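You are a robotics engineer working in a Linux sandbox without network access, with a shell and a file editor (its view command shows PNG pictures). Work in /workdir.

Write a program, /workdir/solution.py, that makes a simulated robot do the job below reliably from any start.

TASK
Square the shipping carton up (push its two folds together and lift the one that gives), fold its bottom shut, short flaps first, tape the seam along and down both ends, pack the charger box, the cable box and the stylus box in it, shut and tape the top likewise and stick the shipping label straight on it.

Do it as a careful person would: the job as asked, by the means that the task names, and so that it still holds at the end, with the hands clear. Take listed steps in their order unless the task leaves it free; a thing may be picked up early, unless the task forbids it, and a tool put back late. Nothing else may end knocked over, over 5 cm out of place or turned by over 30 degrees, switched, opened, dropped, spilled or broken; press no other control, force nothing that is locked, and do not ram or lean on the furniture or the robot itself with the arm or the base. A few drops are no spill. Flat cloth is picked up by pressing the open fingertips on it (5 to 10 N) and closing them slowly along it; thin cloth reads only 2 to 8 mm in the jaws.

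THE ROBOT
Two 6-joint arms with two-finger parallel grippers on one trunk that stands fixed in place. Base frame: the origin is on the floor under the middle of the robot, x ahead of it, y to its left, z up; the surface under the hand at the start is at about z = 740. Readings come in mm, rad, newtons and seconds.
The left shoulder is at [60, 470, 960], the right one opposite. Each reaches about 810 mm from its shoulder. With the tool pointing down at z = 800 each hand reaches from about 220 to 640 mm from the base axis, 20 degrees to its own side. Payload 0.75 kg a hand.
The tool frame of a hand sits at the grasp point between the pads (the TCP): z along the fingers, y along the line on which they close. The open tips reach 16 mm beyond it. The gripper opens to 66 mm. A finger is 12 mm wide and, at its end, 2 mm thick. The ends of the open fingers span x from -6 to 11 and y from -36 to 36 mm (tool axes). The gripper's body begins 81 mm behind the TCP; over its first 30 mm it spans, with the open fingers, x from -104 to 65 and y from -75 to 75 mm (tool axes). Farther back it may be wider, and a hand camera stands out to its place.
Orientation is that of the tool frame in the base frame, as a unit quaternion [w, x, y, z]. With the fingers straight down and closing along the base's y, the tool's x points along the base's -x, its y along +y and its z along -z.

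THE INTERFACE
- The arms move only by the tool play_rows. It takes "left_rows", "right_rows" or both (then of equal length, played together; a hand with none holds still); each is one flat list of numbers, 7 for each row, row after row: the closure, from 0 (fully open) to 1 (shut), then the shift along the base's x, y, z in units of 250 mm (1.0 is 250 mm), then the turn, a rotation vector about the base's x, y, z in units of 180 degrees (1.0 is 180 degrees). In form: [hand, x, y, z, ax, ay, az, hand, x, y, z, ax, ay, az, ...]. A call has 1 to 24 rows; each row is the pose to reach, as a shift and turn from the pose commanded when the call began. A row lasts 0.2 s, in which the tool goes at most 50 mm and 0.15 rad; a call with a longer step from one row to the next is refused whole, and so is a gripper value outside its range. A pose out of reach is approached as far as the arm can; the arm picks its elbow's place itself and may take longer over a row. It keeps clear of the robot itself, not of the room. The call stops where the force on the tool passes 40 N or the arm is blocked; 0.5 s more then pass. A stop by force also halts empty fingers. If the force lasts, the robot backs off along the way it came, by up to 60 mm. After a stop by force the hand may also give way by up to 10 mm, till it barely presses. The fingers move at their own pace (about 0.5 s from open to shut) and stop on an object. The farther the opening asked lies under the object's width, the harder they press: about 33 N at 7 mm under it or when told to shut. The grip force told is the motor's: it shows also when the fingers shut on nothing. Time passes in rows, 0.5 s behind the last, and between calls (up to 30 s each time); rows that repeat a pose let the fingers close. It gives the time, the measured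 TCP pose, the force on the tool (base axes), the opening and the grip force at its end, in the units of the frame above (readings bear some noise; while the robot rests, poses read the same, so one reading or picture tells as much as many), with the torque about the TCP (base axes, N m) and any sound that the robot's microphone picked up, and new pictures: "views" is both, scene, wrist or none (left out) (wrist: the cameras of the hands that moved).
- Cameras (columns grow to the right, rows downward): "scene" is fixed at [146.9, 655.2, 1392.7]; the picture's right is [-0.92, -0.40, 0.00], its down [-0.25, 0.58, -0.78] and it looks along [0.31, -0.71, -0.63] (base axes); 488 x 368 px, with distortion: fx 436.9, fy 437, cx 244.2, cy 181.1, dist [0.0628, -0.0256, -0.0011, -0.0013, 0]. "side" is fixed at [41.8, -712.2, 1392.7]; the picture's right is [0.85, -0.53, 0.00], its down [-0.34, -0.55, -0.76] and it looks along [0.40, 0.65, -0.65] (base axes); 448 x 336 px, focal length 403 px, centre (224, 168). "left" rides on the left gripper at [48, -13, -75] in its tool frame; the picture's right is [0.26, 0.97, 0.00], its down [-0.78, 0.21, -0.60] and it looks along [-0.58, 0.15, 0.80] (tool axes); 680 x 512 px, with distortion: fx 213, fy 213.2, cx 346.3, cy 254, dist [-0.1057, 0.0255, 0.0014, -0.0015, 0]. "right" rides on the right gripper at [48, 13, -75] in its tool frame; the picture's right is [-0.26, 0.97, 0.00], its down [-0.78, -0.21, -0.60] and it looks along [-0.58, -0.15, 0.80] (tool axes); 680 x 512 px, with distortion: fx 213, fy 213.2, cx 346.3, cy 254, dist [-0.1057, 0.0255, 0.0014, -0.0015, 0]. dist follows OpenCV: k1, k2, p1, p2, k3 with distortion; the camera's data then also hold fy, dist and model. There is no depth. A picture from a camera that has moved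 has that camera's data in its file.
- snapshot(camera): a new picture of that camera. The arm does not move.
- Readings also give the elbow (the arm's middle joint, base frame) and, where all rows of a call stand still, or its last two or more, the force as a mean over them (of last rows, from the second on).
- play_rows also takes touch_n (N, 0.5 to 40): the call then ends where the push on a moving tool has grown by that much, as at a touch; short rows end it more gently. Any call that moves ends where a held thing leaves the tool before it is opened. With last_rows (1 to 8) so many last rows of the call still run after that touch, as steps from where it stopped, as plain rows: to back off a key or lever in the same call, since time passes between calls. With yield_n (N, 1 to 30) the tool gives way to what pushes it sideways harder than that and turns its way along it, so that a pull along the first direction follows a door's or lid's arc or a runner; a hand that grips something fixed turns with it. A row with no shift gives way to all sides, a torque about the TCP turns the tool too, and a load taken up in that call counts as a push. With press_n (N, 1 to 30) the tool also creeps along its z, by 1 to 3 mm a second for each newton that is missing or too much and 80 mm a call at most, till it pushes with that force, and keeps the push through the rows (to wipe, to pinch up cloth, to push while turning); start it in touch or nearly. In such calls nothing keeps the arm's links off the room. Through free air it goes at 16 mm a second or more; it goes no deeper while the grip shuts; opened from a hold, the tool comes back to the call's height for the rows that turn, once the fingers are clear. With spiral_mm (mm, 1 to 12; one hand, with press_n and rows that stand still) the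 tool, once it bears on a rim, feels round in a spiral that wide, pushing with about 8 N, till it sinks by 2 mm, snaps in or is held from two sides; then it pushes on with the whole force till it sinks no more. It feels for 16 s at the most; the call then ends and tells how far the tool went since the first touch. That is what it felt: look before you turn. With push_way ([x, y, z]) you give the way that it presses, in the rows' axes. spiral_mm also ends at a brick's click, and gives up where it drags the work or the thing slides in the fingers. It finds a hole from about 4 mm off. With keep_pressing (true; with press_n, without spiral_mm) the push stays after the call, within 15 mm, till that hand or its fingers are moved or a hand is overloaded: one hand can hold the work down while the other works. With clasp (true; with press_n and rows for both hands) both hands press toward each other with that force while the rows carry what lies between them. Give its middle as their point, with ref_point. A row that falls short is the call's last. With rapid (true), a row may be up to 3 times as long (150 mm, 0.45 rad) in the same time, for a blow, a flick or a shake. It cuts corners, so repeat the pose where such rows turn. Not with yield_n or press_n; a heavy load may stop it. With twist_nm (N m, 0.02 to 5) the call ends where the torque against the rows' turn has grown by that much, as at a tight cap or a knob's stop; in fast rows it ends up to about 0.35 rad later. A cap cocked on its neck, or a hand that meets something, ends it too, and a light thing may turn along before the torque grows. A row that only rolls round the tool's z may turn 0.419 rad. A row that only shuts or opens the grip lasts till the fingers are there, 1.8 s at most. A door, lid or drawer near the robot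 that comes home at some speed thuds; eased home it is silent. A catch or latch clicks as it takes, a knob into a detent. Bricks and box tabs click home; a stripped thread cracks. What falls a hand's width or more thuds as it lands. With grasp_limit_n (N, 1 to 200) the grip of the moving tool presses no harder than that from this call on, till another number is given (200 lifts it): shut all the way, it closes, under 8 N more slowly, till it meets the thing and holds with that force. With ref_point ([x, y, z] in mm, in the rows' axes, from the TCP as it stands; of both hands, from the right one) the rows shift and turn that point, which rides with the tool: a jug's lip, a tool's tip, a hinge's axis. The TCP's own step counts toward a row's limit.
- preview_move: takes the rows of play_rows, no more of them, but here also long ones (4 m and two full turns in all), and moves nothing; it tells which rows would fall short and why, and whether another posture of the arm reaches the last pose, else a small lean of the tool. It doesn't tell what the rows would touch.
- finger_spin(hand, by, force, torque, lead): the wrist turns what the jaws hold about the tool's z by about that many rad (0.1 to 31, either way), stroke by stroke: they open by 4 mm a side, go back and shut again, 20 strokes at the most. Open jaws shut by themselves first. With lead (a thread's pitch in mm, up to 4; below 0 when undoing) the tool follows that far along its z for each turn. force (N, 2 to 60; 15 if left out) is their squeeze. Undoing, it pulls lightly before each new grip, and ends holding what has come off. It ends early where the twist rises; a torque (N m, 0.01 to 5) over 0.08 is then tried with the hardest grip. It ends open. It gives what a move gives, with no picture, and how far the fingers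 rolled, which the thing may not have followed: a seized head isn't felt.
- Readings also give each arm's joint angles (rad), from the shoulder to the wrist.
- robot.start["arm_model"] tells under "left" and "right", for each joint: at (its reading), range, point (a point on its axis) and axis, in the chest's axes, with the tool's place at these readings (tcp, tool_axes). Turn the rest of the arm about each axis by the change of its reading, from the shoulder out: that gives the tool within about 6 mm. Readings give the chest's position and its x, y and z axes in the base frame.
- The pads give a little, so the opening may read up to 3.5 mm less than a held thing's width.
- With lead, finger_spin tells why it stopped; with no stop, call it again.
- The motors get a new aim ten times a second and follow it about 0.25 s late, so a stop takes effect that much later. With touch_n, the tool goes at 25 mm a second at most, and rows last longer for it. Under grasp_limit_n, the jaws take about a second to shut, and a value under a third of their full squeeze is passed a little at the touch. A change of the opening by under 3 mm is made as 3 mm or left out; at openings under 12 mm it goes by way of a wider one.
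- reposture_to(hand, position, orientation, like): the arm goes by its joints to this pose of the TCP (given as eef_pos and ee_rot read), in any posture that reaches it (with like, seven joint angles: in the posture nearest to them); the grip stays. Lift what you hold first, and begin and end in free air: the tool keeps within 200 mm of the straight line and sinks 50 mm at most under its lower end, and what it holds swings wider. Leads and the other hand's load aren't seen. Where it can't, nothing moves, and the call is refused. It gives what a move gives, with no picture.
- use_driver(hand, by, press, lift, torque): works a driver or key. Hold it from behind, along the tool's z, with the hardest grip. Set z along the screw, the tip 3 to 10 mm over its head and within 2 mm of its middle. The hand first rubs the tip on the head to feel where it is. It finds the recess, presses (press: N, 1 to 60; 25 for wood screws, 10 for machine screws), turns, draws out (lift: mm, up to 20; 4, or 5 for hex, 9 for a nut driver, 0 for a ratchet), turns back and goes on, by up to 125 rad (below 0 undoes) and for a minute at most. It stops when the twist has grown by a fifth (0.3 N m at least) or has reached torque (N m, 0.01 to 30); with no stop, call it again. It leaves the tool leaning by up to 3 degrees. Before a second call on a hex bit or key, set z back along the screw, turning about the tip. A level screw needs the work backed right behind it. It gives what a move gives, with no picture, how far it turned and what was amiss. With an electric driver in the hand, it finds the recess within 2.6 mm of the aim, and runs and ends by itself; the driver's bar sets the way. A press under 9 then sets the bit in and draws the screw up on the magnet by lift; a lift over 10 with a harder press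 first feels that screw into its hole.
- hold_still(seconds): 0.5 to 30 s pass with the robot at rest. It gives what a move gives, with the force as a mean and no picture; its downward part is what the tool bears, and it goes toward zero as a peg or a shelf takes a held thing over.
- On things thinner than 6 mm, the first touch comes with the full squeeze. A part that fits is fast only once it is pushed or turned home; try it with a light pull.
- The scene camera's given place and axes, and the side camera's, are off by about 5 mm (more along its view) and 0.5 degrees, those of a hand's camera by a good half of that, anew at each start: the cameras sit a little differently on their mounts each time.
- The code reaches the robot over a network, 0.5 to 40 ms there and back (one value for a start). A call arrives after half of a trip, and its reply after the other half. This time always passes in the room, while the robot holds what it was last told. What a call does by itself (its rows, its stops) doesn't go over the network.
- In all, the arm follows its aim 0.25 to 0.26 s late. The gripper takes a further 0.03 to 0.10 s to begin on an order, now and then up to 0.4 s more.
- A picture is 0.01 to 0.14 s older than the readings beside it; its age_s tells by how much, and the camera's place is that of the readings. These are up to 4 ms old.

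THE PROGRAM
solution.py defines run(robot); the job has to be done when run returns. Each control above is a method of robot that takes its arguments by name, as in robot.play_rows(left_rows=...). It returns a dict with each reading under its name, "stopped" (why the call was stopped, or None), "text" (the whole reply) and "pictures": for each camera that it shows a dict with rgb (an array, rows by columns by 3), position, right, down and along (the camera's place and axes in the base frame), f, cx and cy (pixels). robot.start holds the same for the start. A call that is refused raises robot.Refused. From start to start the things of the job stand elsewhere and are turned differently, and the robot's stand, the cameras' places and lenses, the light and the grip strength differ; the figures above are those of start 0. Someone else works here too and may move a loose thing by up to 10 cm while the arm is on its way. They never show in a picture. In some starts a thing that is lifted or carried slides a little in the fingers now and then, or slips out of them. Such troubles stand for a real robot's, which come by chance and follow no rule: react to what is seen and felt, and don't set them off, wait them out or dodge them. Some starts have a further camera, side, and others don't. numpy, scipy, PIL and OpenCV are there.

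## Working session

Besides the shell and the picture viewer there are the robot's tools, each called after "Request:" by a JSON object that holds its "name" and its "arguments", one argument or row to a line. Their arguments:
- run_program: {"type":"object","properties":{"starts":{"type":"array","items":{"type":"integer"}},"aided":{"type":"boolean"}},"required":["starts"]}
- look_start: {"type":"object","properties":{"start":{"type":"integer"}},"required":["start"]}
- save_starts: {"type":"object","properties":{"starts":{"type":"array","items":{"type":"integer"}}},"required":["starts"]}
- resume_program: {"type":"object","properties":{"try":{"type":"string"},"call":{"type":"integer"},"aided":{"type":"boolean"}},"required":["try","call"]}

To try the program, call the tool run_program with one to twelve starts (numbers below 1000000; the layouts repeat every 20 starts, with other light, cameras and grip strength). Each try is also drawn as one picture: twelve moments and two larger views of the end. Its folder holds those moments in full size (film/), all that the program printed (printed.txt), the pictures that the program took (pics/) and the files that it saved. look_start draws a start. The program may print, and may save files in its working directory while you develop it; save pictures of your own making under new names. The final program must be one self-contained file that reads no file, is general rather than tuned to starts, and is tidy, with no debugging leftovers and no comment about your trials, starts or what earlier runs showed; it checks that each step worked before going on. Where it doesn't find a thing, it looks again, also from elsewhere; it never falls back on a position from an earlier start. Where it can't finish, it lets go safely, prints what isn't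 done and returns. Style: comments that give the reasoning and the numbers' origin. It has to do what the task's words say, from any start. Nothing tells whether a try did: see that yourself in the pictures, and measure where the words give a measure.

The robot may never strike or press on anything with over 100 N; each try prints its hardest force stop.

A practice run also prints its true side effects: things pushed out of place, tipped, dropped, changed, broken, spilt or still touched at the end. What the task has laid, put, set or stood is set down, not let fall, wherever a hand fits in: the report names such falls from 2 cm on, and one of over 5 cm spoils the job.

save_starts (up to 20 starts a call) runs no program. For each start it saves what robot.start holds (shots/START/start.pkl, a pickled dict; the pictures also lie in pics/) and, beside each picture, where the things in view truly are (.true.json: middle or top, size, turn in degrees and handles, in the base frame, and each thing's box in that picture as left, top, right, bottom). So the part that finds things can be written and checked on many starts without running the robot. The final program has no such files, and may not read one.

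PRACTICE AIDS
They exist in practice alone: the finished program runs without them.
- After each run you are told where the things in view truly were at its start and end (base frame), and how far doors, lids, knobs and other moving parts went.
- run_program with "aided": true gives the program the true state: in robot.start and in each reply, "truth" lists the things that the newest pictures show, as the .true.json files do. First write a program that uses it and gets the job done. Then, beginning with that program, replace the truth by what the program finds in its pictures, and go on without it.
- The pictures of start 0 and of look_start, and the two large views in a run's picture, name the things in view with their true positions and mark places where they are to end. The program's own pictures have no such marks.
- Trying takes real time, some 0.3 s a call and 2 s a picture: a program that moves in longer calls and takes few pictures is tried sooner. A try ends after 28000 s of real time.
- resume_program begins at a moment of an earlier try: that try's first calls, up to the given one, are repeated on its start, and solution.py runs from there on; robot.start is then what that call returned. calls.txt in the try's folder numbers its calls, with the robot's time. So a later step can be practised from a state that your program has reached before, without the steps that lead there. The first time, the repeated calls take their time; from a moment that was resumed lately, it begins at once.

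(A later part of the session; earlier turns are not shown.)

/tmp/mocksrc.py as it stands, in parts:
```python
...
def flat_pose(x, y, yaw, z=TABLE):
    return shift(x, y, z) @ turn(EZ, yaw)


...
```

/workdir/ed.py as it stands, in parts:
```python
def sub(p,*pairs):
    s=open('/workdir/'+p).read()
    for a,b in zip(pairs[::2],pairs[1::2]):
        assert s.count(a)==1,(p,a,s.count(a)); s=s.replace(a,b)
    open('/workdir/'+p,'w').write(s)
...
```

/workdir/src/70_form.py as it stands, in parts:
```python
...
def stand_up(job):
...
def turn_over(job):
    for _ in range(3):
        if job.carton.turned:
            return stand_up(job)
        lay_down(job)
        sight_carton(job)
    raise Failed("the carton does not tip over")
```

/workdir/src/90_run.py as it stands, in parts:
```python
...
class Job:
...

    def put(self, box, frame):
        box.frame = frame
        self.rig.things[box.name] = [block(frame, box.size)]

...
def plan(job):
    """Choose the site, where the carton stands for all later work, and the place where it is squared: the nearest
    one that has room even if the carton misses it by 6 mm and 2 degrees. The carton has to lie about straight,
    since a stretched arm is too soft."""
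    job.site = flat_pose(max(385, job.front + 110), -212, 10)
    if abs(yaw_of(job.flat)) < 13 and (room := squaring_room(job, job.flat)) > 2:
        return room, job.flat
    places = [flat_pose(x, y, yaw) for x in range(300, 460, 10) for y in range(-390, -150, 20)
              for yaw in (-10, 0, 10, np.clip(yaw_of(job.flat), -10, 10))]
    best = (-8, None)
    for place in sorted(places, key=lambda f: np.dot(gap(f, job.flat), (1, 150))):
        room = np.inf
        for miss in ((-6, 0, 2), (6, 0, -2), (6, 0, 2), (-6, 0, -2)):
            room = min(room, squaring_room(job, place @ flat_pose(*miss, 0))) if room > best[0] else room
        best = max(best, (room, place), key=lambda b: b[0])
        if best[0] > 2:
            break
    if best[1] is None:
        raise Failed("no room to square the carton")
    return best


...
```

```bash
cd /workdir && cat > /tmp/e3.py <<'EOF'
import sys; sys.path.insert(0,'/workdir')
from ed import *
sub('src/90_run.py','''    job.site = flat_pose(max(385, job.front + 110), -212, 10)
''','''    job.set_site(110)
''','''    def put(self, box, frame):
''','''    def set_site(self, inset):
        """The site is where both hands reach the standing carton best, but at least this far in from the table's edge."""
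        self.site = flat_pose(max(385, self.front + inset), -212, 10)

    def put(self, box, frame):
''','''    """Choose the site, where the carton stands for all later work, and the place where it is squared: the nearest
    one that has room even if the carton misses it by 6 mm and 2 degrees. The carton has to lie about straight,
    since a stretched arm is too soft."""''','''    """Choose the place where the carton is squared: the nearest one that has room even if the carton misses it
    by 6 mm and 2 degrees. The carton has to lie about straight, since a stretched arm is too soft."""''')
sub('src/70_form.py','''        if job.carton.turned:
            return stand_up(job)
''','''        if job.carton.turned:
            # On its shut bottom it needs less of a margin than on the edges of its flaps.
            job.set_site(98)
            return stand_up(job)
''')
EOF
python3 /tmp/e3.py; python3 mkstate.py runs/102_start77 762 8; ./go 12 runs/102_start77/state_762.pkl; grep -n "TROUBLE\|share 0.[0-5]" runs/102_start70/out.txt | cut -c1-150 | grep -v "box share\|hold share"
```

```text
[ 412.5 -201.3  792.2] 2.693631927433934 0.8209606986899564
5:   label share 0.55
99:#272 TROUBLE Failed('the fold does not give') work_at:2650 square:2604 open_up:1802
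101:   carton share 0.56
102:   carton share 0.59
275:   carton share 0.58
447:   carton share 0.47
448:   carton share 0.45
450:#1062 TROUBLE Failed('the carton is not found') work_at:2650 tape:2351 g:2803 sight_carton:1383
454:   carton share 0.56
455:   carton share 0.41
457:#1086 TROUBLE Failed('the carton is not found') work_at:2650 tape:2351 g:2803 sight_carton:1383
522:   stuck label share 0.32
```

Request:
{"name": "resume_program", "arguments": {
  "try": "102_start77",
  "call": 762,
  "aided": true
}}

```text
start 77: the program ran to its end; ended at 1995 s after 390 calls; force stops 0; side effects: none; picture: runs/104_start77/film.png
truly, at the start (base frame, mm): charger box middle [454.0, -111.0, 758.0], turned -21.0 degrees; shipping carton inside top [430.0, -275.0, 818.0], turned -90.0 degrees; cable box middle [446.0, 138.0, 752.0], turned -80.0 degrees; stylus box middle [415.0, 30.0, 751.0], turned 174.0 degrees; shipping label middle [585.0, -5.0, 815.0], turned -90.0 degrees; shipping carton front bottom flap middle [386.0, -275.0, 742.0], turned to 0.0 degrees (shut 90.0, open 0.0); shipping carton left bottom flap middle [390.0, -240.0, 748.0], turned to 0.0 degrees (shut 90.0, open 0.0); shipping carton back bottom flap middle [386.0, -425.0, 751.0], turned to 0.0 degrees (shut 90.0, open 0.0); shipping carton right bottom flap middle [390.0, -460.0, 744.0], turned to -0.0 degrees (shut 90.0, open 0.0); shipping carton left wall middle [475.0, -240.0, 748.0], turned to 2.0 degrees (shut 90.0, open 0.0); shipping carton back wall middle [475.0, -425.0, 751.0], turned to 178.0 degrees (shut 90.0, open 0.0); shipping carton right wall middle [475.0, -460.0, 744.0], turned to 2.0 degrees (shut 90.0, open 0.0); shipping carton left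 top flap middle [560.0, -240.0, 748.0], turned to 0.0 degrees (shut 90.0, open 0.0); shipping carton front top flap middle [564.0, -275.0, 742.0], turned to 0.0 degrees (shut 90.0, open 0.0); shipping carton back top flap middle [564.0, -425.0, 751.0], turned to 0.0 degrees (shut 90.0, open 0.0); shipping carton right top flap middle [560.0, -460.0, 744.0], turned to -0.0 degrees (shut 90.0, open 0.0)
truly, at the end (base frame, mm): shipping carton middle [469.0, -217.0, 792.0], turned -83.0 degrees; shipping label middle [360.0, -198.0, 845.0], turned -174.0 degrees; shipping carton right top flap middle [401.0, -303.0, 839.0], turned to 90.5 degrees (shut 90.0, open 0.0); shipping carton back top flap middle [356.0, -238.0, 843.0], turned to 90.3 degrees (shut 90.0, open 0.0); shipping carton front top flap middle [432.0, -222.0, 843.0], turned to 90.3 degrees (shut 90.0, open 0.0); shipping carton right wall middle [407.0, -341.0, 792.0], turned to 87.4 degrees (shut 90.0, open 0.0); shipping carton back wall middle [318.0, -242.0, 792.0], turned to 92.6 degrees (shut 90.0, open 0.0); shipping carton left top flap middle [386.0, -156.0, 839.0], turned to 90.0 degrees (shut 90.0, open 0.0); shipping carton left wall middle [380.0, -119.0, 792.0], turned to 87.4 degrees (shut 90.0, open 0.0)
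truly, parts that move: shipping carton front bottom flap turns from 90 (shut) to 0 (open) degrees: 0 at the start, 0 to 90.4 on the way, 90.1 at the end; shipping carton left bottom flap turns from 90 (shut) to 0 (open) degrees: 0 at the start, 0 to 153.7 on the way, 89.7 at the end; shipping carton back bottom flap turns from 90 (shut) to 0 (open) degrees: 0 at the start, -1.8 to 90.4 on the way, 90 at the end; shipping carton right bottom flap turns from 90 (shut) to 0 (open) degrees: -0 at the start, -0 to 157 on the way, 89.7 at the end; shipping carton left wall turns from 90 (shut) to 0 (open) degrees: 2 at the start, 2 to 135 on the way, 87.4 at the end; shipping carton back wall turns from 90 (shut) to 0 (open) degrees: 178 at the start, 45 to 178 on the way, 92.6 at the end; shipping carton right wall turns from 90 (shut) to 0 (open) degrees: 2 at the start, 2 to 135 on the way, 87.4 at the end; shipping carton left top flap turns from 90 (shut) to 0 (open) degrees: 0 at the start, 0 to 152.6 on the way, 90 at the end
```

```bash
cd /workdir; grep -v "hold share\|roller" runs/104_start77/out.txt | cut -c1-170 | head -40; ./ot runs/104_start77; sed -n '85,104p;268,277p;436,466p;515,530p' runs/102_start70/out.txt | cut -c1-200
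```

```text
== 8 folding the top shut
   approach left 0 of 16 gap 35 [ 1.4  0.8  0.9 -0.9  0.8  1.2]
   approach right 0 of 36 gap -inf None
Trouble with folding the top shut: the right hand has no room.
#4 TROUBLE Failed('the right hand has no room') work_at:2693 fold_shut:2029 shut_long_flaps:1966 ready_pushers:1950 approach:465
#4  l[ 266 -185  942] e[0 0 0] F[ 0 -4  5] w0 r[ 403 -446 1063] e[-4 -1 -2] F[ 6 -2 -1] w0 C [ 337 -220  792] y104 t90 wall 87,87 b:89,89,90,90? t:91,92,-20,-24
   carton share 0.81
#17 sight_carton [ 412. -201.  792.] y13 err [  2  -2   0   0   0 179] skew 3 (3) [-22  94 -18  92] ([-21  92 -24  92])
   approach right 4 of 6 gap 124 [0.2 0.9 0.8 0.8 1.8 1.8]
  #25 SLID cable box [438.0, -209.0, 758.0] 105.0 -> [431.0, -223.0, 758.0] 102.0 since 24
   carton share 0.84
#33 sight_carton [ 406. -214.  792.] y9 err [  1  -2   0   0   0 179] skew 3 (3) [-20  94 -19  92] ([-21  92 -22  92])
   approach left 0 of 16 gap 33 [ 1.4  0.8  1.  -0.9  0.8  1.2]
   approach right 3 of 36 gap 89 [0.3 0.8 0.8 0.8 1.5 1.5]
#42 half l e[-4 -2  2] F[-7 14  4] r e[ 6 -3  0] F[22  6 -1] C [ 395 -217  793] [   0    0 -173] skew 3 [[-5, 92, 20, 92], [90, 90, 90, 90]] mf9
   lags [-1.3  5. ] {'right': array([-5.8,  3.2, -0. ]), 'left': array([ 3.5,  2.3, -1.6])}
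#43 led l e[-8 -5  1] F[  0 -21  -4] r e[ 7 -5  1] F[22  5  0] C [ 394 -216  792] [   0    0 -173] skew 3 [[-4, 92, 23, 92], [90, 90, 90, 90]] mf9
#45 pushed l e[-7 -3  2] F[-6 17  2] r e[ 5  4 12] F[ 9  3 16] C [ 392 -216  792] [   0    0 -172] skew 3 [[-4, 92, 90, 92], [90, 90, 90, 90]] mf9
#49 half l e[-12  -7   5] F[-11  18   3] r e[ 0 -1 -1] F[17  5 -5] C [ 399 -215  794] [  -2    0 -175] skew 3 [[20, 92, 52, 92], [90, 90, 90, 90]] mf9
   lags [ 5.5 -1. ] {'left': array([12.2,  6.6, -5.2]), 'right': array([-0.2,  1.2,  1.2])}
#50 led l e[-17 -11   7] F[ -2 -21  -3] r e[ 1 -2 -2] F[ 7  1 -7] C [ 400 -213  792] [   0    0 -176] skew 3 [[27, 92, 52, 92], [90, 90, 90, 90]] mf9
#52 pushed l e[ 4 -5 19] F[  3 -11  10] r e[ 3 -2  0] F[11  4 -4] C [ 401 -213  792] [   0    0 -176] skew 3 [[90, 92, 52, 91], [90, 90, 90, 90]] mf9
   carton share 0.79
#61 sight_carton [ 402. -217.  792.] y4 err [  1  -3   0   0   0 179] skew 2 (3) [52 92 52 90] ([52 89 52 91])
   cpu 4 t 1477 saved at 823
== 9 taping the top
   carton share 0.79
#67 sight_carton [ 402. -217.  792.] y4 err [  1  -3   0   0   0 179] skew 2 (3) [52 92 52 91] ([52 89 52 91])
   gaps [-145 -135 -125 -115 -105  -95  -85  -75  -65  -55  -45  -35  -25  -15   -5    5   15   25   35   45   55   65   75   85   95  105  115  125  135  145]
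   approach right 0 of 2 gap 146 [-0.6  0.4  1.6  0.   1.1 -0.8]
   gun share 0.77
#74 sight_gun err -5 -5 -0.0
   gun share 0.86
#76 sight_gun err -7 -4 0.1
   carton share 0.87
#90 sight_carton [ 403. -216.  792.] y4 err [  2  -3   0   0   0 179] skew 2 (3) [51 92 52 91] ([52 89 52 91])
   approach left 1 of 4 gap 89 [0.9 0.8 1.  0.7 0.7 2.2]
   gun share 0.78
#131 sight_gun err -4 -4 0.2
   carton share 0.84
#### runs/104_start77
8: #4 TROUBLE Failed('the right hand has no room') fold_shut:2029 shut_long_flaps:1966 ready_pushers:1950 approach:465
[9 gaps [-145..145] n30] [9 gaps [65..145] n10] [9 gaps [-165..165] n23] [9 gaps [-145..-65] n9] [9 gaps [-105..-85] n3] [9 gaps []..[] n0] 
#238  l[372 -53 760] e[ 5 -8 15] F[-4  7  9] w0 r[ 431 -354  790] e[ 0  0 -1] F[11  0 -6] w66 C [ 379 -127  742] y-80 t0 wall 2,2 b:0,0,0,0? t:0,0,0,0
   ready [   1.1 -201.8    5.3]
#240  l[369 -42 760] e[ 4 -7 15] F[ 4 -7  0] w0 r[ 443 -411  775] e[1 0 0] F[4 0 4] w66 C [ 379 -127  742] y-80 t0 wall 2,2 b:0,0,0,0? t:0,0,0,0
   pushed [   0.1 -150.8   11. ] up -4.0 apart 323.2 inward 42
#249  l[372 -52 760] e[ 5 -8 15] F[-4  9 10] w0 r[ 433 -361  781] e[ 2 -7 -2] F[13 -5 -8] w66 C [ 379 -126  742] y-80 t0 wall 2,2 b:0,0,0,0? t:0,0,0,0
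   ready [   0.2 -201.9    9.6]
#251  l[369 -41 760] e[ 4 -6 15] F[ 5 -8 -5] w0 r[ 442 -411  779] e[0 0 0] F[11 -1 -7] w66 C [ 379 -126  742] y-80 t0 wall 2,2 b:0,0,0,0? t:0,0,0,0
   pushed [  -1.3 -144.8   17.9] up 1.0 apart 317.5 inward 42
#260  l[372 -52 760] e[ 5 -7 15] F[-4  8  9] w0 r[ 430 -355  788] e[-1 -1  0] F[12 -1 -7] w66 C [ 379 -127  742] y-80 t0 wall 2,2 b:0,0,0,0? t:0,0,0,0
   ready [   0.2 -201.1   14.6]
#262  l[368 -42 760] e[ 3 -7 15] F[  5 -10   0] w0 r[ 442 -411  784] e[0 1 0] F[10 -1 -8] w66 C [ 379 -126  742] y-80 t0 wall 2,2 b:0,0,0,0? t:0,0,0,0
   pushed [  -0.2 -144.6   22.4] up 6.0 apart 317.8 inward 42
#271  l[372 -52 760] e[ 5 -7 15] F[-4  8  9] w0 r[ 431 -355  792] e[ 0 -1 -1] F[12 -1 -7] w66 C [ 379 -127  742] y-80 t0 wall 2,2 b:0,0,0,0? t:0,0,0,0
Trouble with squaring the carton: the fold does not give.
#272 TROUBLE Failed('the fold does not give') work_at:2650 square:2604 open_up:1802
#272  l[369 -42 760] e[ 3 -7 14] F[  6 -12   0] w0 r[ 442 -411  789] e[ 0  0 -1] F[-12   2   3] w66 C [ 379 -127  742] y-80 t0 wall 2,2 b:0,0,0,0? t:0,0,0,0
   carton share 0.56
   carton share 0.59
#294 sight_carton [ 393. -191.  746.] y11 err [ 7 -1 -1  0  0  0] skew -88 (-88) [ 1  0 -2  6] ([0 0 0 0])
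site [ 385. -212.] flat [ 393.3 -190.6] 11.040929050815654 place [ 393.3 -190.6] 11.040929050815654 8.060834034575691
#626 sight_gun err 3 -3 -0.3
   carton share 0.63
#632 sight_carton [ 371. -214.  866.] y13 err [   6    0    0    0    0 -179] skew -2 (-1) [90 90 90 90] ([90 94 90 94])
   gaps []
   cpu 21 t 1131 saved at 632
== 5 turning it over
   approach left 8 of 18 gap 82 [ 1.3  0.7  1.  -0.6  0.9  0.8]
   carton share 0.58
#643 sight_carton [ 371. -215.  866.] y13 err [   6    0    0    0    0 -179] skew -3 (-1) [90 90 90 90] ([90 94 90 94])
   approach right 1 of 3 gap 26 [-0.2  0.5  2.3  0.9  1.2 -2.7]
#1020 (-223, 60, 20) roller [ -3. 248.  52.] phi -16 lean -2 play -5 e [-1. -2. -5.] C [ 376. -212.] -170 
   gun share 0.76
#1030 sight_gun err 5 -3 0.0
   carton share 0.75
#1036 sight_carton [ 382. -212.  792.] y10 err [  6   0   0   0   0 179] skew 1 (2) [90 90 90 90] ([90 91 90 91])
   gaps [ 65  75  85  95 105 115 125 135 145 155]
   approach left 0 of 4 gap 22 [ 1.4  0.8  1.1 -0.5  0.9  0.8]
   approach right 1 of 4 gap 81 [ 0.4  0.5  1.4  0.   1.3 -0.5]
  #1048 SLID shipping carton [301.0, -227.0, 792.0] 100.0 -> [343.0, -145.0, 792.0] 18.0 since 1047
  #1049 SLID shipping carton [343.0, -145.0, 792.0] 18.0 -> [357.0, -138.0, 792.0] 5.0 since 1048
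#1049 spun l e[-1  0  1] F[-11  15   4] r e[ 1 -2 -1] F[11  2 -4] C [ 366 -215  792] [ 0  0 95] skew 2 [[90, 91, 90, 91], [90, 90, 90, 90]] mf1
   carton share 0.47
   carton share 0.45
Trouble with taping the top: the carton is not found.
#1062 TROUBLE Failed('the carton is not found') work_at:2650 tape:2351 g:2803 sight_carton:1383
#1062  l[ 227   27 1100] e[-1  0  0] F[  4 -12   2] w0 r[ 375 -498 1099] e[ 0  0 -1] F[-8  6 -5] w0 C [ 357 -138  792] y5 t90 wall 88,88 b:89?,89?,90?,90? t:90,91,90,90
   carton share 0.62
#1074 sight_carton [ 373. -214.  792.] y95 err [7 0 0 0 0 0] skew 1 (2) [90 90 90 90] ([90 91 90 91])
   carton share 0.56
   carton share 0.41
Trouble with taping the top: the carton is not found.
#1086 TROUBLE Failed('the carton is not found') work_at:2650 tape:2351 g:2803 sight_carton:1383
#1086  l[ 363   72 1099] e[-1  0 -1] F[ 10 -10   3] w14 r[ 363 -502 1098] e[ 0 -2 -2] F[-9  6 -5] w14 C [ 357 -138  792] y5 t90 wall 88,88 b:89?,89?,90?,90? t:90,91,90,90
   carton share 0.62
#1097 sight_carton [ 373. -215.  792.] y95 err [7 0 0 0 0 0] skew 2 (2) [90 90 90 90] ([90 91 90 91])
   carton share 0.69
#1101 sight_carton [ 373. -215.  792.] y95 err [ 7 -1  0  0  0  0] skew 2 (2) [90 90 90 90] ([90 91 90 91])
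   gaps [-165 -155 -145 -135 -125 -115 -105  -95  -85  -75  -65  115  125  135  145  155  165]
   approach left 0 of 4 gap 15 [ 1.4  0.9  0.9 -0.5  1.   0.9]
   approach right 1 of 4 gap 83 [ 0.4  0.6  1.3  0.   1.3 -0.4]
  #1110 SLID shipping carton [357.0, -138.0, 792.0] 5.0 -> [446.0, -190.0, 792.0] -71.0 since 1109
   carton share 0.69
#1193 sight_carton [ 375. -207.  792.] y7 err [6 0 0 0 0 0] skew 1 (2) [90 90 90 90] ([90 90 90 91])
   gaps []
   cpu 33 t 2065 saved at 1193
== 10 labelling
   carton share 0.71
#1199 sight_carton [ 375. -208.  792.] y7 err [6 0 0 0 0 0] skew 1 (2) [90 90 90 90] ([90 90 90 91])
   stuck label share 0.32
   label share 0.86
#1203 sight_label err 8 -1 0.1
   label way (0, 20, 90)
   label end -2.315539559253443 -1.0284869728645172 2.6553375801464303 share 0.88
#1209 sight_label_end 
   held label [-1.5  2.   0.  34.6  1.3] share 0.88
#1225 sight_held_label 
#1228 laid e [ 1. -1. -0.] label [-36.  -1.  11.] yaw -180.0 tilt 4 [-1. 21.] [ 370. -205.]
```

View /workdir/runs/104_start77/film.png

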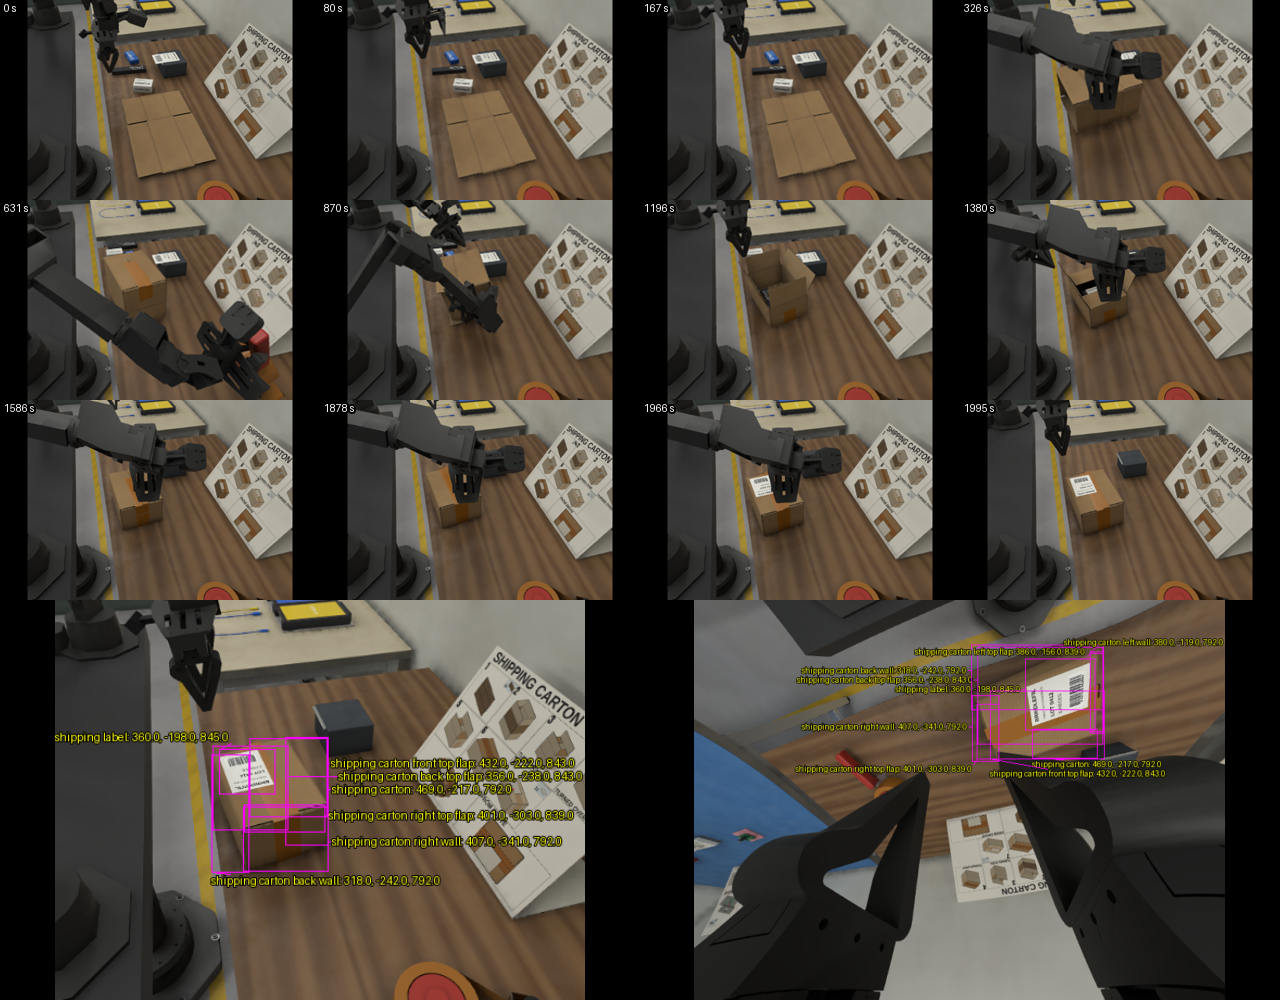

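```bash
cd /workdir && sed -n '1,12p;48,135p' runs/102_start70/out.txt | grep -v "^#[0-9]*  l" | cut -c1-160; for d in runs/09[5-9]_* runs/10[0-2]_*; do echo -n "$d: "; grep "pushed \[\|lifted" $d/out.txt | awk '/pushed/{printf "P"} /lifted/{printf "L"} END{print ""}'; done | awk '{printf "%s %s; ", $1,$2}' | sed 's/runs\///g'
```

```text
== 0 finding the things
14 [2.1 1.5 2.5 2.7 1.6 1.5 2.6 2.9 1.7 4.3 1.7 1.1 3.3 2.2]
   fixed scene [ 3.3  7.2 -4.2 -0.3 -0.6  0.4]
   fixed side None
   label share 0.55
   gun share 0.62
#69 seek_gun err 6 -0 0.4
   stylus box share 0.36
   cable box share 0.75
   charger box share 0.77
#69 survey front 249 left 345 err 5 -5 -0.6 | err 6 -0 0.4 | err 5 -2 1.1 | err -4 4 0.3 | err 9 2 -0.0 | err -6 -6 0.2
   cpu 17 t 158 saved at 69
   approach right 0 of 1 gap 11 [ 0.3  1.1  0.7  0.   1.1 -0.2]
  #141 SLID shipping carton [413.0, -170.0, 742.0] -49.0 -> [455.0, -140.0, 742.0] -92.0 since 140
   flat share 0.84
#146 sight_flat err 7 -1 -0.0
   flat [ 459.6 -216.5] -2.0
   approach right 0 of 1 gap 53 [ 1.   0.9  1.1 -0.1  1.2  1.1]
  #149 SLID shipping carton [455.0, -140.0, 742.0] -92.0 -> [444.0, -162.0, 742.0] -82.0 since 148
   flat share 0.81
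#154 sight_flat err 8 -3 -0.1
   flat [ 462.8 -238.2] 7.9
   approach right 0 of 4 gap 140 [ 0.5  0.5  1.6 -0.   1.1  2. ]
  #166 SLID shipping carton [445.0, -162.0, 742.0] -82.0 -> [411.0, -156.0, 742.0] -88.0 since 165
   flat share 0.81
#173 sight_flat err 7 -2 -0.5
   flat [ 416.7 -232.7] 1.5
   approach right 0 of 1 gap 33 [ 0.7  0.9  1.  -0.1  0.9  0.3]
  #178 SLID shipping carton [407.0, -156.0, 742.0] -88.0 -> [384.0, -159.0, 742.0] -79.0 since 177
   flat share 0.85
#183 sight_flat err 6 -3 -0.5
   flat [ 404.9 -234.5] 10.5
   approach left 9 of 16 gap 22 [ 1.1  0.6  1.7  1.5 -0.1  0.2]
   approach right 0 of 2 gap 96 [-0.1  0.4  1.9  0.5  1.1 -0.5]
   ready [   0.1 -202.     8.4]
   pushed [   1.6 -151.5   13.8] up 0.0 apart 323.9 inward 42
   ready [   0.7 -202.6   11.7]
   pushed [   1.1 -144.4   20. ] up 2.0 apart 317.2 inward 42
   ready [  -1.7 -202.2    5.9]
   pushed [  -0.2 -144.3   14.1] up -2.0 apart 317.7 inward 42
   ready [   0.2 -202.6   11.9]
   pushed [  -0.1 -143.9   19.9] up 4.0 apart 315.7 inward 42
   ready [   1.1 -201.8    5.3]
   pushed [   0.1 -150.8   11. ] up -4.0 apart 323.2 inward 42
   ready [   0.2 -201.9    9.6]
   pushed [  -1.3 -144.8   17.9] up 1.0 apart 317.5 inward 42
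   ready [   0.2 -201.1   14.6]
   pushed [  -0.2 -144.6   22.4] up 6.0 apart 317.8 inward 42
Trouble with squaring the carton: the fold does not give.
#272 TROUBLE Failed('the fold does not give') work_at:2650 square:2604 open_up:1802
   carton share 0.56
   carton share 0.59
#294 sight_carton [ 393. -191.  746.] y11 err [ 7 -1 -1  0  0  0] skew -88 (-88) [ 1  0 -2  6] ([0 0 0 0])
site [ 385. -212.] flat [ 393.3 -190.6] 11.040929050815654 place [ 393.3 -190.6] 11.040929050815654 8.060834034575691
   carry left charger box (0, -1) 0 merits 15 16 [320. 180.]
   charger box share 0.91
#298 sight_box err -3 -7 0.0 (80, 52, 36)
   charger box share 0.91
#302 sight_box err -4 -7 -0.0 (80, 52, 36)
   flat share 0.76
#317 sight_flat err 8 -2 0.1
   flat [ 394.3 -189.9] 11.1
   approach left 10 of 16 gap 13 [ 1.1  0.5  1.9 -1.5  0.2  0.1]
   approach right 0 of 2 gap 135 [ 0.   0.4  1.9  0.6  1.1 -0.4]
   ready [  -0.7 -201.5    8.9]
   pushed [   3.8 -193.2   11.5] up 0.0 apart 372.4 inward 17
   lifted [   3.3 -179.2   67.5] apart 364.4 inward 10
#332 23 l[354  -7 753] e[ 5 -1  7] F[-10  21  19] w0 r[ 432 -345  839] e[  5 -13   3] F[  1 -12  -2] w66 C [ 375 -124  742] y-79 t0 wall 25,25 b:0,0,0,0 t:0,0,0
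#333 82 l[355  -7 753] e[ 5 -1  7] F[2 1 7] w0 r[ 408 -227  931] e[3 0 6] F[-4 -4  7] w65 C [ 375 -126  743] y-78 t0 wall 89,89 b:0,0,0,0 t:0,0,0?,0
#334 free l[340  36 768] e[ 0 -2 -2] F[  5 -11  -9] w0 r[ 397 -175  926] e[1 1 5] F[-10  -6   3] w65 C [ 371 -116  742] y-78 t0 wall 104,104 b:0,0,0,0 t:0,0,0?,
#338 134 l[ 314  372 1117] e[ 0 -1  0] F[ 2 -2 -4] w0 r[381 -95 880] e[0 2 4] F[-7 -7  6] w66 C [ 372 -115  742] y-78 t0 wall 135,135 b:0?,0,0,0 t:0,0,0,0
   carton share 0.75
#345 sight_carton [ 381. -128.  818.] y11 err [ 7 -1  0  0  0  0] skew -8 (-8) [0 1 1 3] ([0 0 1 0])
   cpu 126 t 629 saved at 345
== 2 standing it up
   approach right 3 of 8 gap 8 [ 1.7  0.3  2.4 -1.6  1.3  1.2]
   carton share 0.62
#361 sight_carton [ 380. -204.  866.] y10 err [ 4 -2  0  0  0  1] skew -14 (-14) [ 0 -4  3  4] ([0 0 0 0])
   cpu 7 t 660 saved at 361
== 3 folding the bottom shut
   approach right 4 of 6 gap 185 [0.2 0.3 1.5 0.8 1.4 1.5]
   approach left 10 of 12 gap 107 [1.1 0.4 1.7 0.5 0.3 0.9]
   carton share 0.70
095_start23: ; 096_start23: ; 097_start30: PL; 098_start30: ; 099_start30: ; 100_start39: PL; 100_start45: PL; 100_start47: PL; 100_start48: PLPPL; 100_start51: PL; 100_start53: PL; 100_start55: PL; 101_start60: PL; 101_start61: PLPL; 101_start62: PL; 101_start63: PL; 101_start66: PL; 101_start69: PL; 101_start77: PL; 102_start64: PL; 102_start66: PL; 102_start70: PPPPPPPPL; 102_start72: PL; 102_start74: PL; 102_start76: PL; 102_start77: PL; 
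```

```bash
cd /workdir && cat src/30_view.py src/40_calibrate.py
```

```text
# ------------------------------------------------------------------- pictures

# Lightness, blueness and greenness, measured in the cameras' pictures: of the wood, and counted from that
# the middle and the spread of the other colours.
WOOD = vec(4.55, -0.53, 0)
COLOURS = {name: np.float32(numbers) for name, numbers in {
    "brown": ((0.05, 0, 0.02), (0.3, 0.13, 0.06)), "white": ((0.8, 0.48, 0), (0.22, 0.16, 0.07)),
    "black": ((-0.4, 0.52, 0), (0.35, 0.17, 0.07)), "blue": ((0.1, 1.3, 0), (0.4, 0.28, 0.12)),
    "red": ((-0.1, -0.45, -0.36), (0.35, 0.22, 0.12)), "orange": ((0, -0.5, 0.1), (0.35, 0.17, 0.09))}.items()}


class View:
    """A picture with its camera's lens and pose (x right, y down, z along)."""

    def __init__(self, picture):
        self.rgb = np.asarray(picture["rgb"], np.uint8)
        self.prepare()
        self.focal = vec(picture["f"], picture.get("fy", picture["f"]))
        self.centre = vec(picture["cx"], picture["cy"])
        self.dist = np.asarray(picture.get("dist", np.zeros(5)), float)
        u, _, v = np.linalg.svd(np.column_stack([picture["right"], picture["down"], picture["along"]]))
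        self.camera = pose(picture["position"], u @ v)
        self.free = np.ones(self.rgb.shape[:2], np.uint8)

    def prepare(self):
        height, width = self.rgb.shape[:2]
        self.coarse = np.dstack(np.meshgrid(np.arange(1.5, width, 4), np.arange(1.5, height, 4)))
        self.depth = np.full(self.coarse.shape[:2], 1e4, np.float32)

    @property
    def log(self):
        """Differences of logarithms depend neither on the brightness nor on the colour cast."""
        return np.log(cv2.GaussianBlur(np.float32(self.rgb), (0, 0), 0.8) + 6)

    def tones(self):
        """Lightness, blueness and greenness of each pixel, counted from those of the table's wood."""
        tones = self.log @ np.float32([[1 / 3, -1, -0.5], [1 / 3, 0, 1], [1 / 3, 1, -0.5]])
        x, y, _ = self.on_plane(self.coarse, TABLE).T
        some = self.sample(tones, self.coarse).reshape(-1, 3)
        wood = (np.abs(some[:, 1:] - WOOD[1:]) < (0.22, 0.1)).all(1) & (np.hypot(x - 450, y + 200) < 600)
        return tones - np.float32(np.median(some[wood], 0) if wood.sum() > 200 else WOOD)

    def likeness(self):
        """For each colour how much each pixel looks like it, from 0 to 255."""
        odds = {name: np.exp(-0.5 * (((self.tones - middle) / spread) ** 2 @ np.ones(3, np.float32)).clip(0, 60))
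                for name, (middle, spread) in COLOURS.items()}
        total = sum(odds.values()) + 1e-4
        return {name: np.uint8(255 * odds[name] / total) for name in odds}

    def grain(self):
        """How clearly an edge runs through each pixel, and which way: cosine and sine of twice its normal's angle."""
        gx, gy = (cv2.Sobel(self.tones[..., :2], cv2.CV_32F, *d) / 8 for d in ((1, 0), (0, 1)))
        strength = (gx * gx + gy * gy).sum(2) + 0.025 ** 2
        return cv2.GaussianBlur(np.dstack([(gx * gx - gy * gy).sum(2) / strength, 2 * (gx * gy).sum(2) / strength]), (0, 0), 1.5)

    def support(self, points, tangents):
        """How much the picture speaks for an edge at each point, or against it; 0 where it is not seen."""
        pixels, normals = self.across(points, tangents)
        (c, s), (x, y) = np.moveaxis(self.sample(self.grain, pixels), -1, 0), np.moveaxis(normals, -1, 0)
        return (c * (x * x - y * y) + s * 2 * x * y - 0.25) * self.sees(pixels, points)

    def like(self, colour, pixels):
        return self.sample(self.likeness[colour], pixels) / 255

    def project(self, points, camera=None):
        """Pixels of points; far off the picture for those behind the lens or outside its field."""
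        camera = self.camera if camera is None else camera
        c = (points - camera[:3, 3]) @ camera[:3, :3]
        depth = np.maximum(c[..., 2], 1.0)
        x, y = c[..., 0] / depth, c[..., 1] / depth
        r2 = x * x + y * y
        k1, k2, p1, p2 = self.dist[:4]
        scale = 1 + k1 * r2 + k2 * r2 * r2
        pixels = np.stack([x * scale + 2 * p1 * x * y + p2 * (r2 + 2 * x * x),
                           y * scale + p1 * (r2 + 2 * y * y) + 2 * p2 * x * y], -1) * self.focal + self.centre
        pixels[(c[..., 2] <= 1) | (r2 > (6 if k2 > 0 else 1))] = -1000
        return pixels

    def rays(self, pixels):
        """Directions in the base frame that the pixels look along."""
        lens = np.array([[self.focal[0], 0, self.centre[0]], [0, self.focal[1], self.centre[1]], [0, 0, 1]])
        plain = cv2.undistortPointsIter(np.asarray(pixels, float).reshape(-1, 1, 2), lens, self.dist, None, None,
                                        (cv2.TERM_CRITERIA_COUNT, 30, 0))[:, 0]
        return np.c_[plain, np.ones(len(plain))] @ self.camera[:3, :3].T

    def on_plane(self, pixels, height):
        rays = self.rays(pixels)
        eye = self.camera[:3, 3]
        return eye + rays * ((height - eye[2]) / np.minimum(rays[:, 2], -1e-3))[:, None]

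    def sample(self, image, pixels, border=0):
        flat = np.asarray(pixels, np.float32).reshape(-1, 2)
        padded = np.r_[flat, np.zeros((-len(flat) % 1024, 2), np.float32)].reshape(-1, 1024, 2)
        out = cv2.remap(image, padded, None, cv2.INTER_LINEAR, borderValue=border)
        return out.reshape((-1,) + image.shape[2:])[:len(flat)].reshape(pixels.shape[:-1] + image.shape[2:])

    def sees(self, pixels, points=None):
        """Which pixels show neither arm; and, given their points, nothing else in front of these."""
        free = self.sample(self.free * 255, pixels) == 255
        if points is None:
            return free
        return free & (self.sample(self.depth, (pixels - 1.5) / 4, 1e4) > np.linalg.norm(points - self.camera[:3, 3], axis=-1))

    def hide(self, balls):
        """Mark what lies behind these balls as not seen."""
        height, width = self.free.shape
        hidden = behind(self.camera[:3, 3], self.rays(self.coarse), balls).reshape(self.depth.shape)
        self.free[np.kron(hidden, np.ones((4, 4)))[:height, :width] > 0] = 0

    def shade(self, blocks):
        """Note how far the sight goes before it meets one of these blocks."""
        depth = first_hit(self.camera[:3, 3], self.rays(self.coarse), blocks)
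        self.depth = cv2.erode(depth.reshape(self.depth.shape).astype(np.float32), np.ones((3, 3)))

    def across(self, points, tangents, camera=None):
        """Pixels of points on edges, and the edges' normals there: outward where a face lies to the left."""
        pixels = self.project(points, camera)
        along = self.project(points + tangents, camera) - pixels
        along /= np.linalg.norm(along, axis=-1, keepdims=True) + 1e-9
        return pixels, np.stack([-along[..., 1], along[..., 0]], -1)

    def edges(self, image, points, tangents, reach, camera=None, signed=True, least=0.05):
        """The strongest step of the image within reach (pixels) across each edge point."""
        pixels, normals = self.across(points, tangents, camera)
        s = np.arange(-reach - 1.5, reach + 1.6, 0.5)
        grid = pixels[:, None] + normals[:, None] * s[:, None]
        sideways = normals[:, None, ::-1] * (1.5, -1.5)
        profile = sum(self.sample(image, grid + k * sideways) for k in (-1, 0, 1)) / 3
        step, s = profile[:, :-4] - profile[:, 4:], s[2:-2]
        step = step if signed else np.linalg.norm(step.reshape(step.shape[:2] + (-1,)), axis=2)
        peaks = (step[:, 1:-1] >= step[:, :-2]) & (step[:, 1:-1] > step[:, 2:])
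        # Very strong steps count little more than clear ones, so that the nearer of two wins.
        k = 1 + np.argmax((np.minimum(step, 0.3 + 0.2 * step) * np.exp(-0.5 * (s / reach) ** 2))[:, 1:-1] * peaks, 1)
        a, b, c = (step[np.arange(len(k)), k + d] for d in (-1, 0, 1))
        found = s[k] + 0.5 * np.clip((a - c) / (2 * (a - 2 * b + c) - 1e-9), -0.5, 0.5)
        seen = self.sees(grid, points[:, None]).all(1)
        return pixels + normals * found[:, None], normals, seen & (b > least) & (b >= np.maximum(a, c)), seen


def behind(eye, rays, balls):
    """Which rays from the eye meet one of the balls (those round the eye itself apart)."""
    centres = balls[:, :3] - eye
    distance = np.linalg.norm(centres, axis=1)
    cos = np.sqrt(1 - np.minimum(balls[:, 3] / distance, 1) ** 2)
    outside = distance > balls[:, 3] + 5
    rays = rays / np.linalg.norm(rays, axis=1, keepdims=True)
    return (rays @ (centres / distance[:, None]).T > cos)[:, outside].any(1)


def first_hit(eye, rays, blocks):
    """How far each ray goes from the eye till it meets a block."""
    rays, depth = rays / np.linalg.norm(rays, axis=1, keepdims=True), np.full(len(rays), 1e4)
    for frame, half in blocks:
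        faces = (np.array([-half, half]) - at(frame, eye))[:, None] / (rays @ frame[:3, :3].T + 1e-12)
        enter, leave = faces.min(0).max(1), faces.max(0).min(1)
        depth = np.where((0 < enter) & (enter < leave), np.minimum(depth, enter), depth)
    return depth


def edge_points(segments, count):
    """Points spread over the segments, and the segments' directions at them."""
    segments = np.asarray(segments, float)
    s = np.linspace(0.07, 0.93, count)[:, None]
    points = segments[:, None, 0] * (1 - s) + segments[:, None, 1] * s
    along = segments[:, 1] - segments[:, 0]
    return points.reshape(-1, 3), np.repeat(along / np.linalg.norm(along, axis=1, keepdims=True), count, 0)


def placed_camera(view, arm, error=None):
    """The true pose of a hand's camera when it took the view."""
    error = arm.error if error is None else error
    told = inv(forward(arm.hand, view.joints)) @ view.told
    return arm.true(view.joints, error) @ nudged(told, error[9:])


def look(rig, name):
    view = View(rig.robot.snapshot(camera=name)["pictures"][name])
    view.name, view.told = name, view.camera
    if name in HANDS:
        view.joints = rig.arms[name].joints
        view.camera = placed_camera(view, rig.arms[name])
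    else:
        view.camera = rig.fixed[name]
    view.hide(np.vstack([a.balls(a.joints, a.width) for a in rig.arms.values()]))
    return view


def look_round(rig):
    return [look(rig, name) for name in (*HANDS, *rig.fixed)]


def gaze(rig, hand, target, headings, dips, distance, rolls=(90, -90)):
    """Point the hand so that the target shows between its camera's edge and its fingers."""
    runs = [[tipped(target, *way, (40, 0, distance))] for way in itertools.product(headings, dips, rolls)]
    _, q, room = rig.best(hand, runs, enough=40)
    if room > 15:
        rig.travel(hand, q)


def viewpoints(rig, hand, target, distances, tilts, count=400):
    """Joint angles, found by chance, at which the hand points at the target from free air."""
    arm, random, found = rig.arms[hand], np.random.default_rng(1), []
    for _ in range(count):
        z = (turn(EZ, random.uniform(0, 360)) @ turn(EX, random.uniform(*tilts)))[:3, :3] @ -EZ
        tool = aim(target - z * random.uniform(*distances), z, random.normal(size=3))
        for flip in (False, True):
            q = arm.solve(tool, flip)
            if slack(q) > 0.2 and abs(q[3]) < 1.5 and abs(q[5]) < 2.2 and abs(q[4]) > 0.25 and rig.room(hand, q) > 30:
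                found.append(q)
    return found


# ---------------------------------------------------------------- calibration
# The flat carton is the pattern. Its frame: origin on the table under its middle, x toward the top
# flaps, y toward the left fold. It is 370 x 254 mm; the long flaps reach to 127, the short to 123.

def flat_outline():
    """The flat carton's upper edges, the card to their left; the first ten make the outline."""
    def top(x, y):
        return x, y, 12.5 if y < 35 else 11.5 - 0.03 * (y - 38)
    outline = [(127, -182, 127, 32), (123, 38, 123, 182), (53, -182, 127, -182), (123, 182, 53, 182)]
    slots = [(127, 32, 53, 32), (53, 38, 123, 38)]
    folds = [(-48, -185, 48, -185), (48, 185, -48, 185)]

    def mirrored(lines):
        return lines + [(-c, d, -a, b) for a, b, c, d in lines]
    return [(top(a, b), top(c, d)) for a, b, c, d in mirrored(outline) + folds + mirrored(slots)]


def card_image(view):
    """Card is brighter than the wood, and yellower."""
    return view.log @ np.float32((-1, 2, 0))


def slopes(view, image, blur):
    smooth = cv2.GaussianBlur(image, (0, 0), blur)
    return np.dstack([cv2.Sobel(smooth, cv2.CV_32F, *d) / 8 * view.free for d in ((1, 0), (0, 1))])


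def find_flat(view, x=(230, 600), y=(-480, -60), yaw=(-40, 50)):
    """The flat carton's pose that fits the view best, roughly."""
    slope = slopes(view, card_image(view), 3.5)
    points, tangents = edge_points(flat_outline()[:10], 5)
    spots = np.dstack(np.meshgrid(np.arange(*x, 8), np.arange(*y, 8), TABLE)[:3]).reshape(-1, 1, 3)
    best = (-np.inf, None)
    for angle in np.arange(*yaw, 3):
        turned = turn(EZ, angle)
        pixels, normals = view.across(spots + at(turned, points), at(turned, tangents))
        score = np.clip(-(view.sample(slope, pixels) * normals).sum(2), -0.01, 0.025).sum(1)
        best = max(best, (score.max(), pose(spots[score.argmax(), 0]) @ turned), key=lambda b: b[0])
    return best[1]


def locate_camera(view, flat, degrees, mm=30):
    """The camera's pose over the flat carton and its covariance; None if the edges do not fit."""
    points, tangents = edge_points(flat_outline(), 14)
    points, tangents = at(flat, points), tangents @ flat[:3, :3].T
    image = card_image(view)
    slope = slopes(view, image, 2.5)
    shown = view.sees(view.project(points), points)[:140:2]

    def score(d):
        pixels, normals = view.across(points[:140:2], tangents[:140:2], nudged(view.camera, d))
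        return np.clip(-(view.sample(slope, pixels) * normals).sum(1), 0, 0.03) @ shown

    steps = np.radians(np.arange(-degrees, degrees + 0.1, min(degrees / 3, 1.5)))
    d = max((vec(0, 0, 0, *w) for w in itertools.product(steps, repeat=3)), key=score)
    for reach in (12, 10, 7, 5, 3, 2.5)[2 * (degrees < 2):]:
        pixels, normals, good, seen = view.edges(image, points, tangents, reach, nudged(view.camera, d))
        good[140:] &= reach <= 5
        if good.sum() < 40:
            return None

        def misfit(d):
            off = ((view.project(points, nudged(view.camera, d)) - pixels) * normals).sum(1)[good]
            # Stray edges count less than by their square; a shift of the camera by mm counts as one pixel.
            return np.r_[off / (1 + (3 * off / reach) ** 2) ** 0.25, d[:3] / mm]

        fit = optimize.least_squares(misfit, d, x_scale=[1] * 3 + [0.005] * 3)
        d = fit.x
    if (np.abs(fit.fun) < 0.65).sum() < 0.65 * seen.sum():
        return None
    return inv(flat) @ nudged(view.camera, d), np.linalg.inv(fit.jac.T @ fit.jac)


# How large each error may be, from the task sheet: joints (rad), foot, camera place (mm) and axes.
ERROR_SIZE = np.r_[np.radians([0.5, 0.5, 0.5, 3, 3, 3]), 4, 4, 4, 2.5, 2.5, 2.5, np.radians([0.3] * 3)]


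def adjust(rig, sightings, flat):
    """Fit the arms' errors and the carton's pose to the sightings; gives that pose and their misfits."""
    noise = np.diag(np.r_[[0.7] * 3, [0.002] * 3] ** 2)
    weights = [np.linalg.inv(np.linalg.cholesky(spread + noise)) for _, _, spread in sightings]

    def misfit(x):
        errors = dict(zip(HANDS, x[3:].reshape(2, -1) * ERROR_SIZE))
        return np.concatenate([weight @ offset(placed_camera(view, rig.arms[view.name], errors[view.name]),
                                               flat_pose(*x[:3]) @ seen)
                               for (view, seen, _), weight in zip(sightings, weights)] + [x[3:]])

    start = np.concatenate([flat[:2, 3], [yaw_of(flat)]] + [rig.arms[hand].error / ERROR_SIZE for hand in HANDS])
    fit = optimize.least_squares(misfit, start, loss="soft_l1", f_scale=2.5)
    for hand, error in zip(HANDS, fit.x[3:].reshape(2, -1) * ERROR_SIZE):
        rig.arms[hand].error = error
    return flat_pose(*fit.x[:3]), np.linalg.norm(fit.fun[:6 * len(sightings)].reshape(-1, 6), axis=1)


def park(rig, hand):
    """High up on the hand's own side, out of the other's way."""
    rig.travel(hand, vec(0.35, -0.35, 1.75, 0, 1.65, 0.35))


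def calibrate(rig):
    """Look at the flat carton from many postures. Gives its pose and the views."""
    views, sightings, flat = [], [], None
    rig.travel("right", aim((330, -270, 1090), (0.1, 0, -1), EY))
    park(rig, "left")
    for hand in ("right", "left"):
        arm = rig.arms[hand]
        if flat is None:
            flat = find_flat(look(rig, hand))
        choice = viewpoints(rig, hand, flat[:3, 3], (220, 420), (0, 60), 1500)
        visited, count = [], 0
        while count < 7 and len(visited) < 14 and choice:
            # Postures that differ most tell the joints' errors apart best.
            q = max(choice, key=lambda q: min((np.linalg.norm((q - v) * (2, 2, 2, 1, 1, 0.5)) for v in visited),
                                              default=-np.abs(q - arm.q).sum()))
            visited.append(q)
            rig.travel(hand, q)
            views.append(look(rig, hand))
            views[-1].shade(rig.things["robot"])
            sighting = locate_camera(views[-1], flat, 3 if count >= 2 else 9)
            if sighting is not None:
                count += 1
                sightings.append((views[-1],) + sighting)
                flat, misfits = adjust(rig, sightings, flat)
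        park(rig, hand)
        if count < 4:
            raise Failed("the flat carton does not show clearly")
    print(len(views), np.round(misfits, 1))
    for name in rig.fixed:
        views.append(look(rig, name))
        views[-1].shade(rig.things["robot"])
        sighting = locate_camera(views[-1], flat, 1.5, 2)
        print('   fixed',name,None if sighting is None else offset(rig.fixed[name],flat @ sighting[0])*(1,1,1,57,57,57))
        if sighting is not None:
            views[-1].camera = rig.fixed[name] = flat @ sighting[0]
    for view in views[:-len(rig.fixed)]:
        view.camera = placed_camera(view, rig.arms[view.name])
    return flat, views
```

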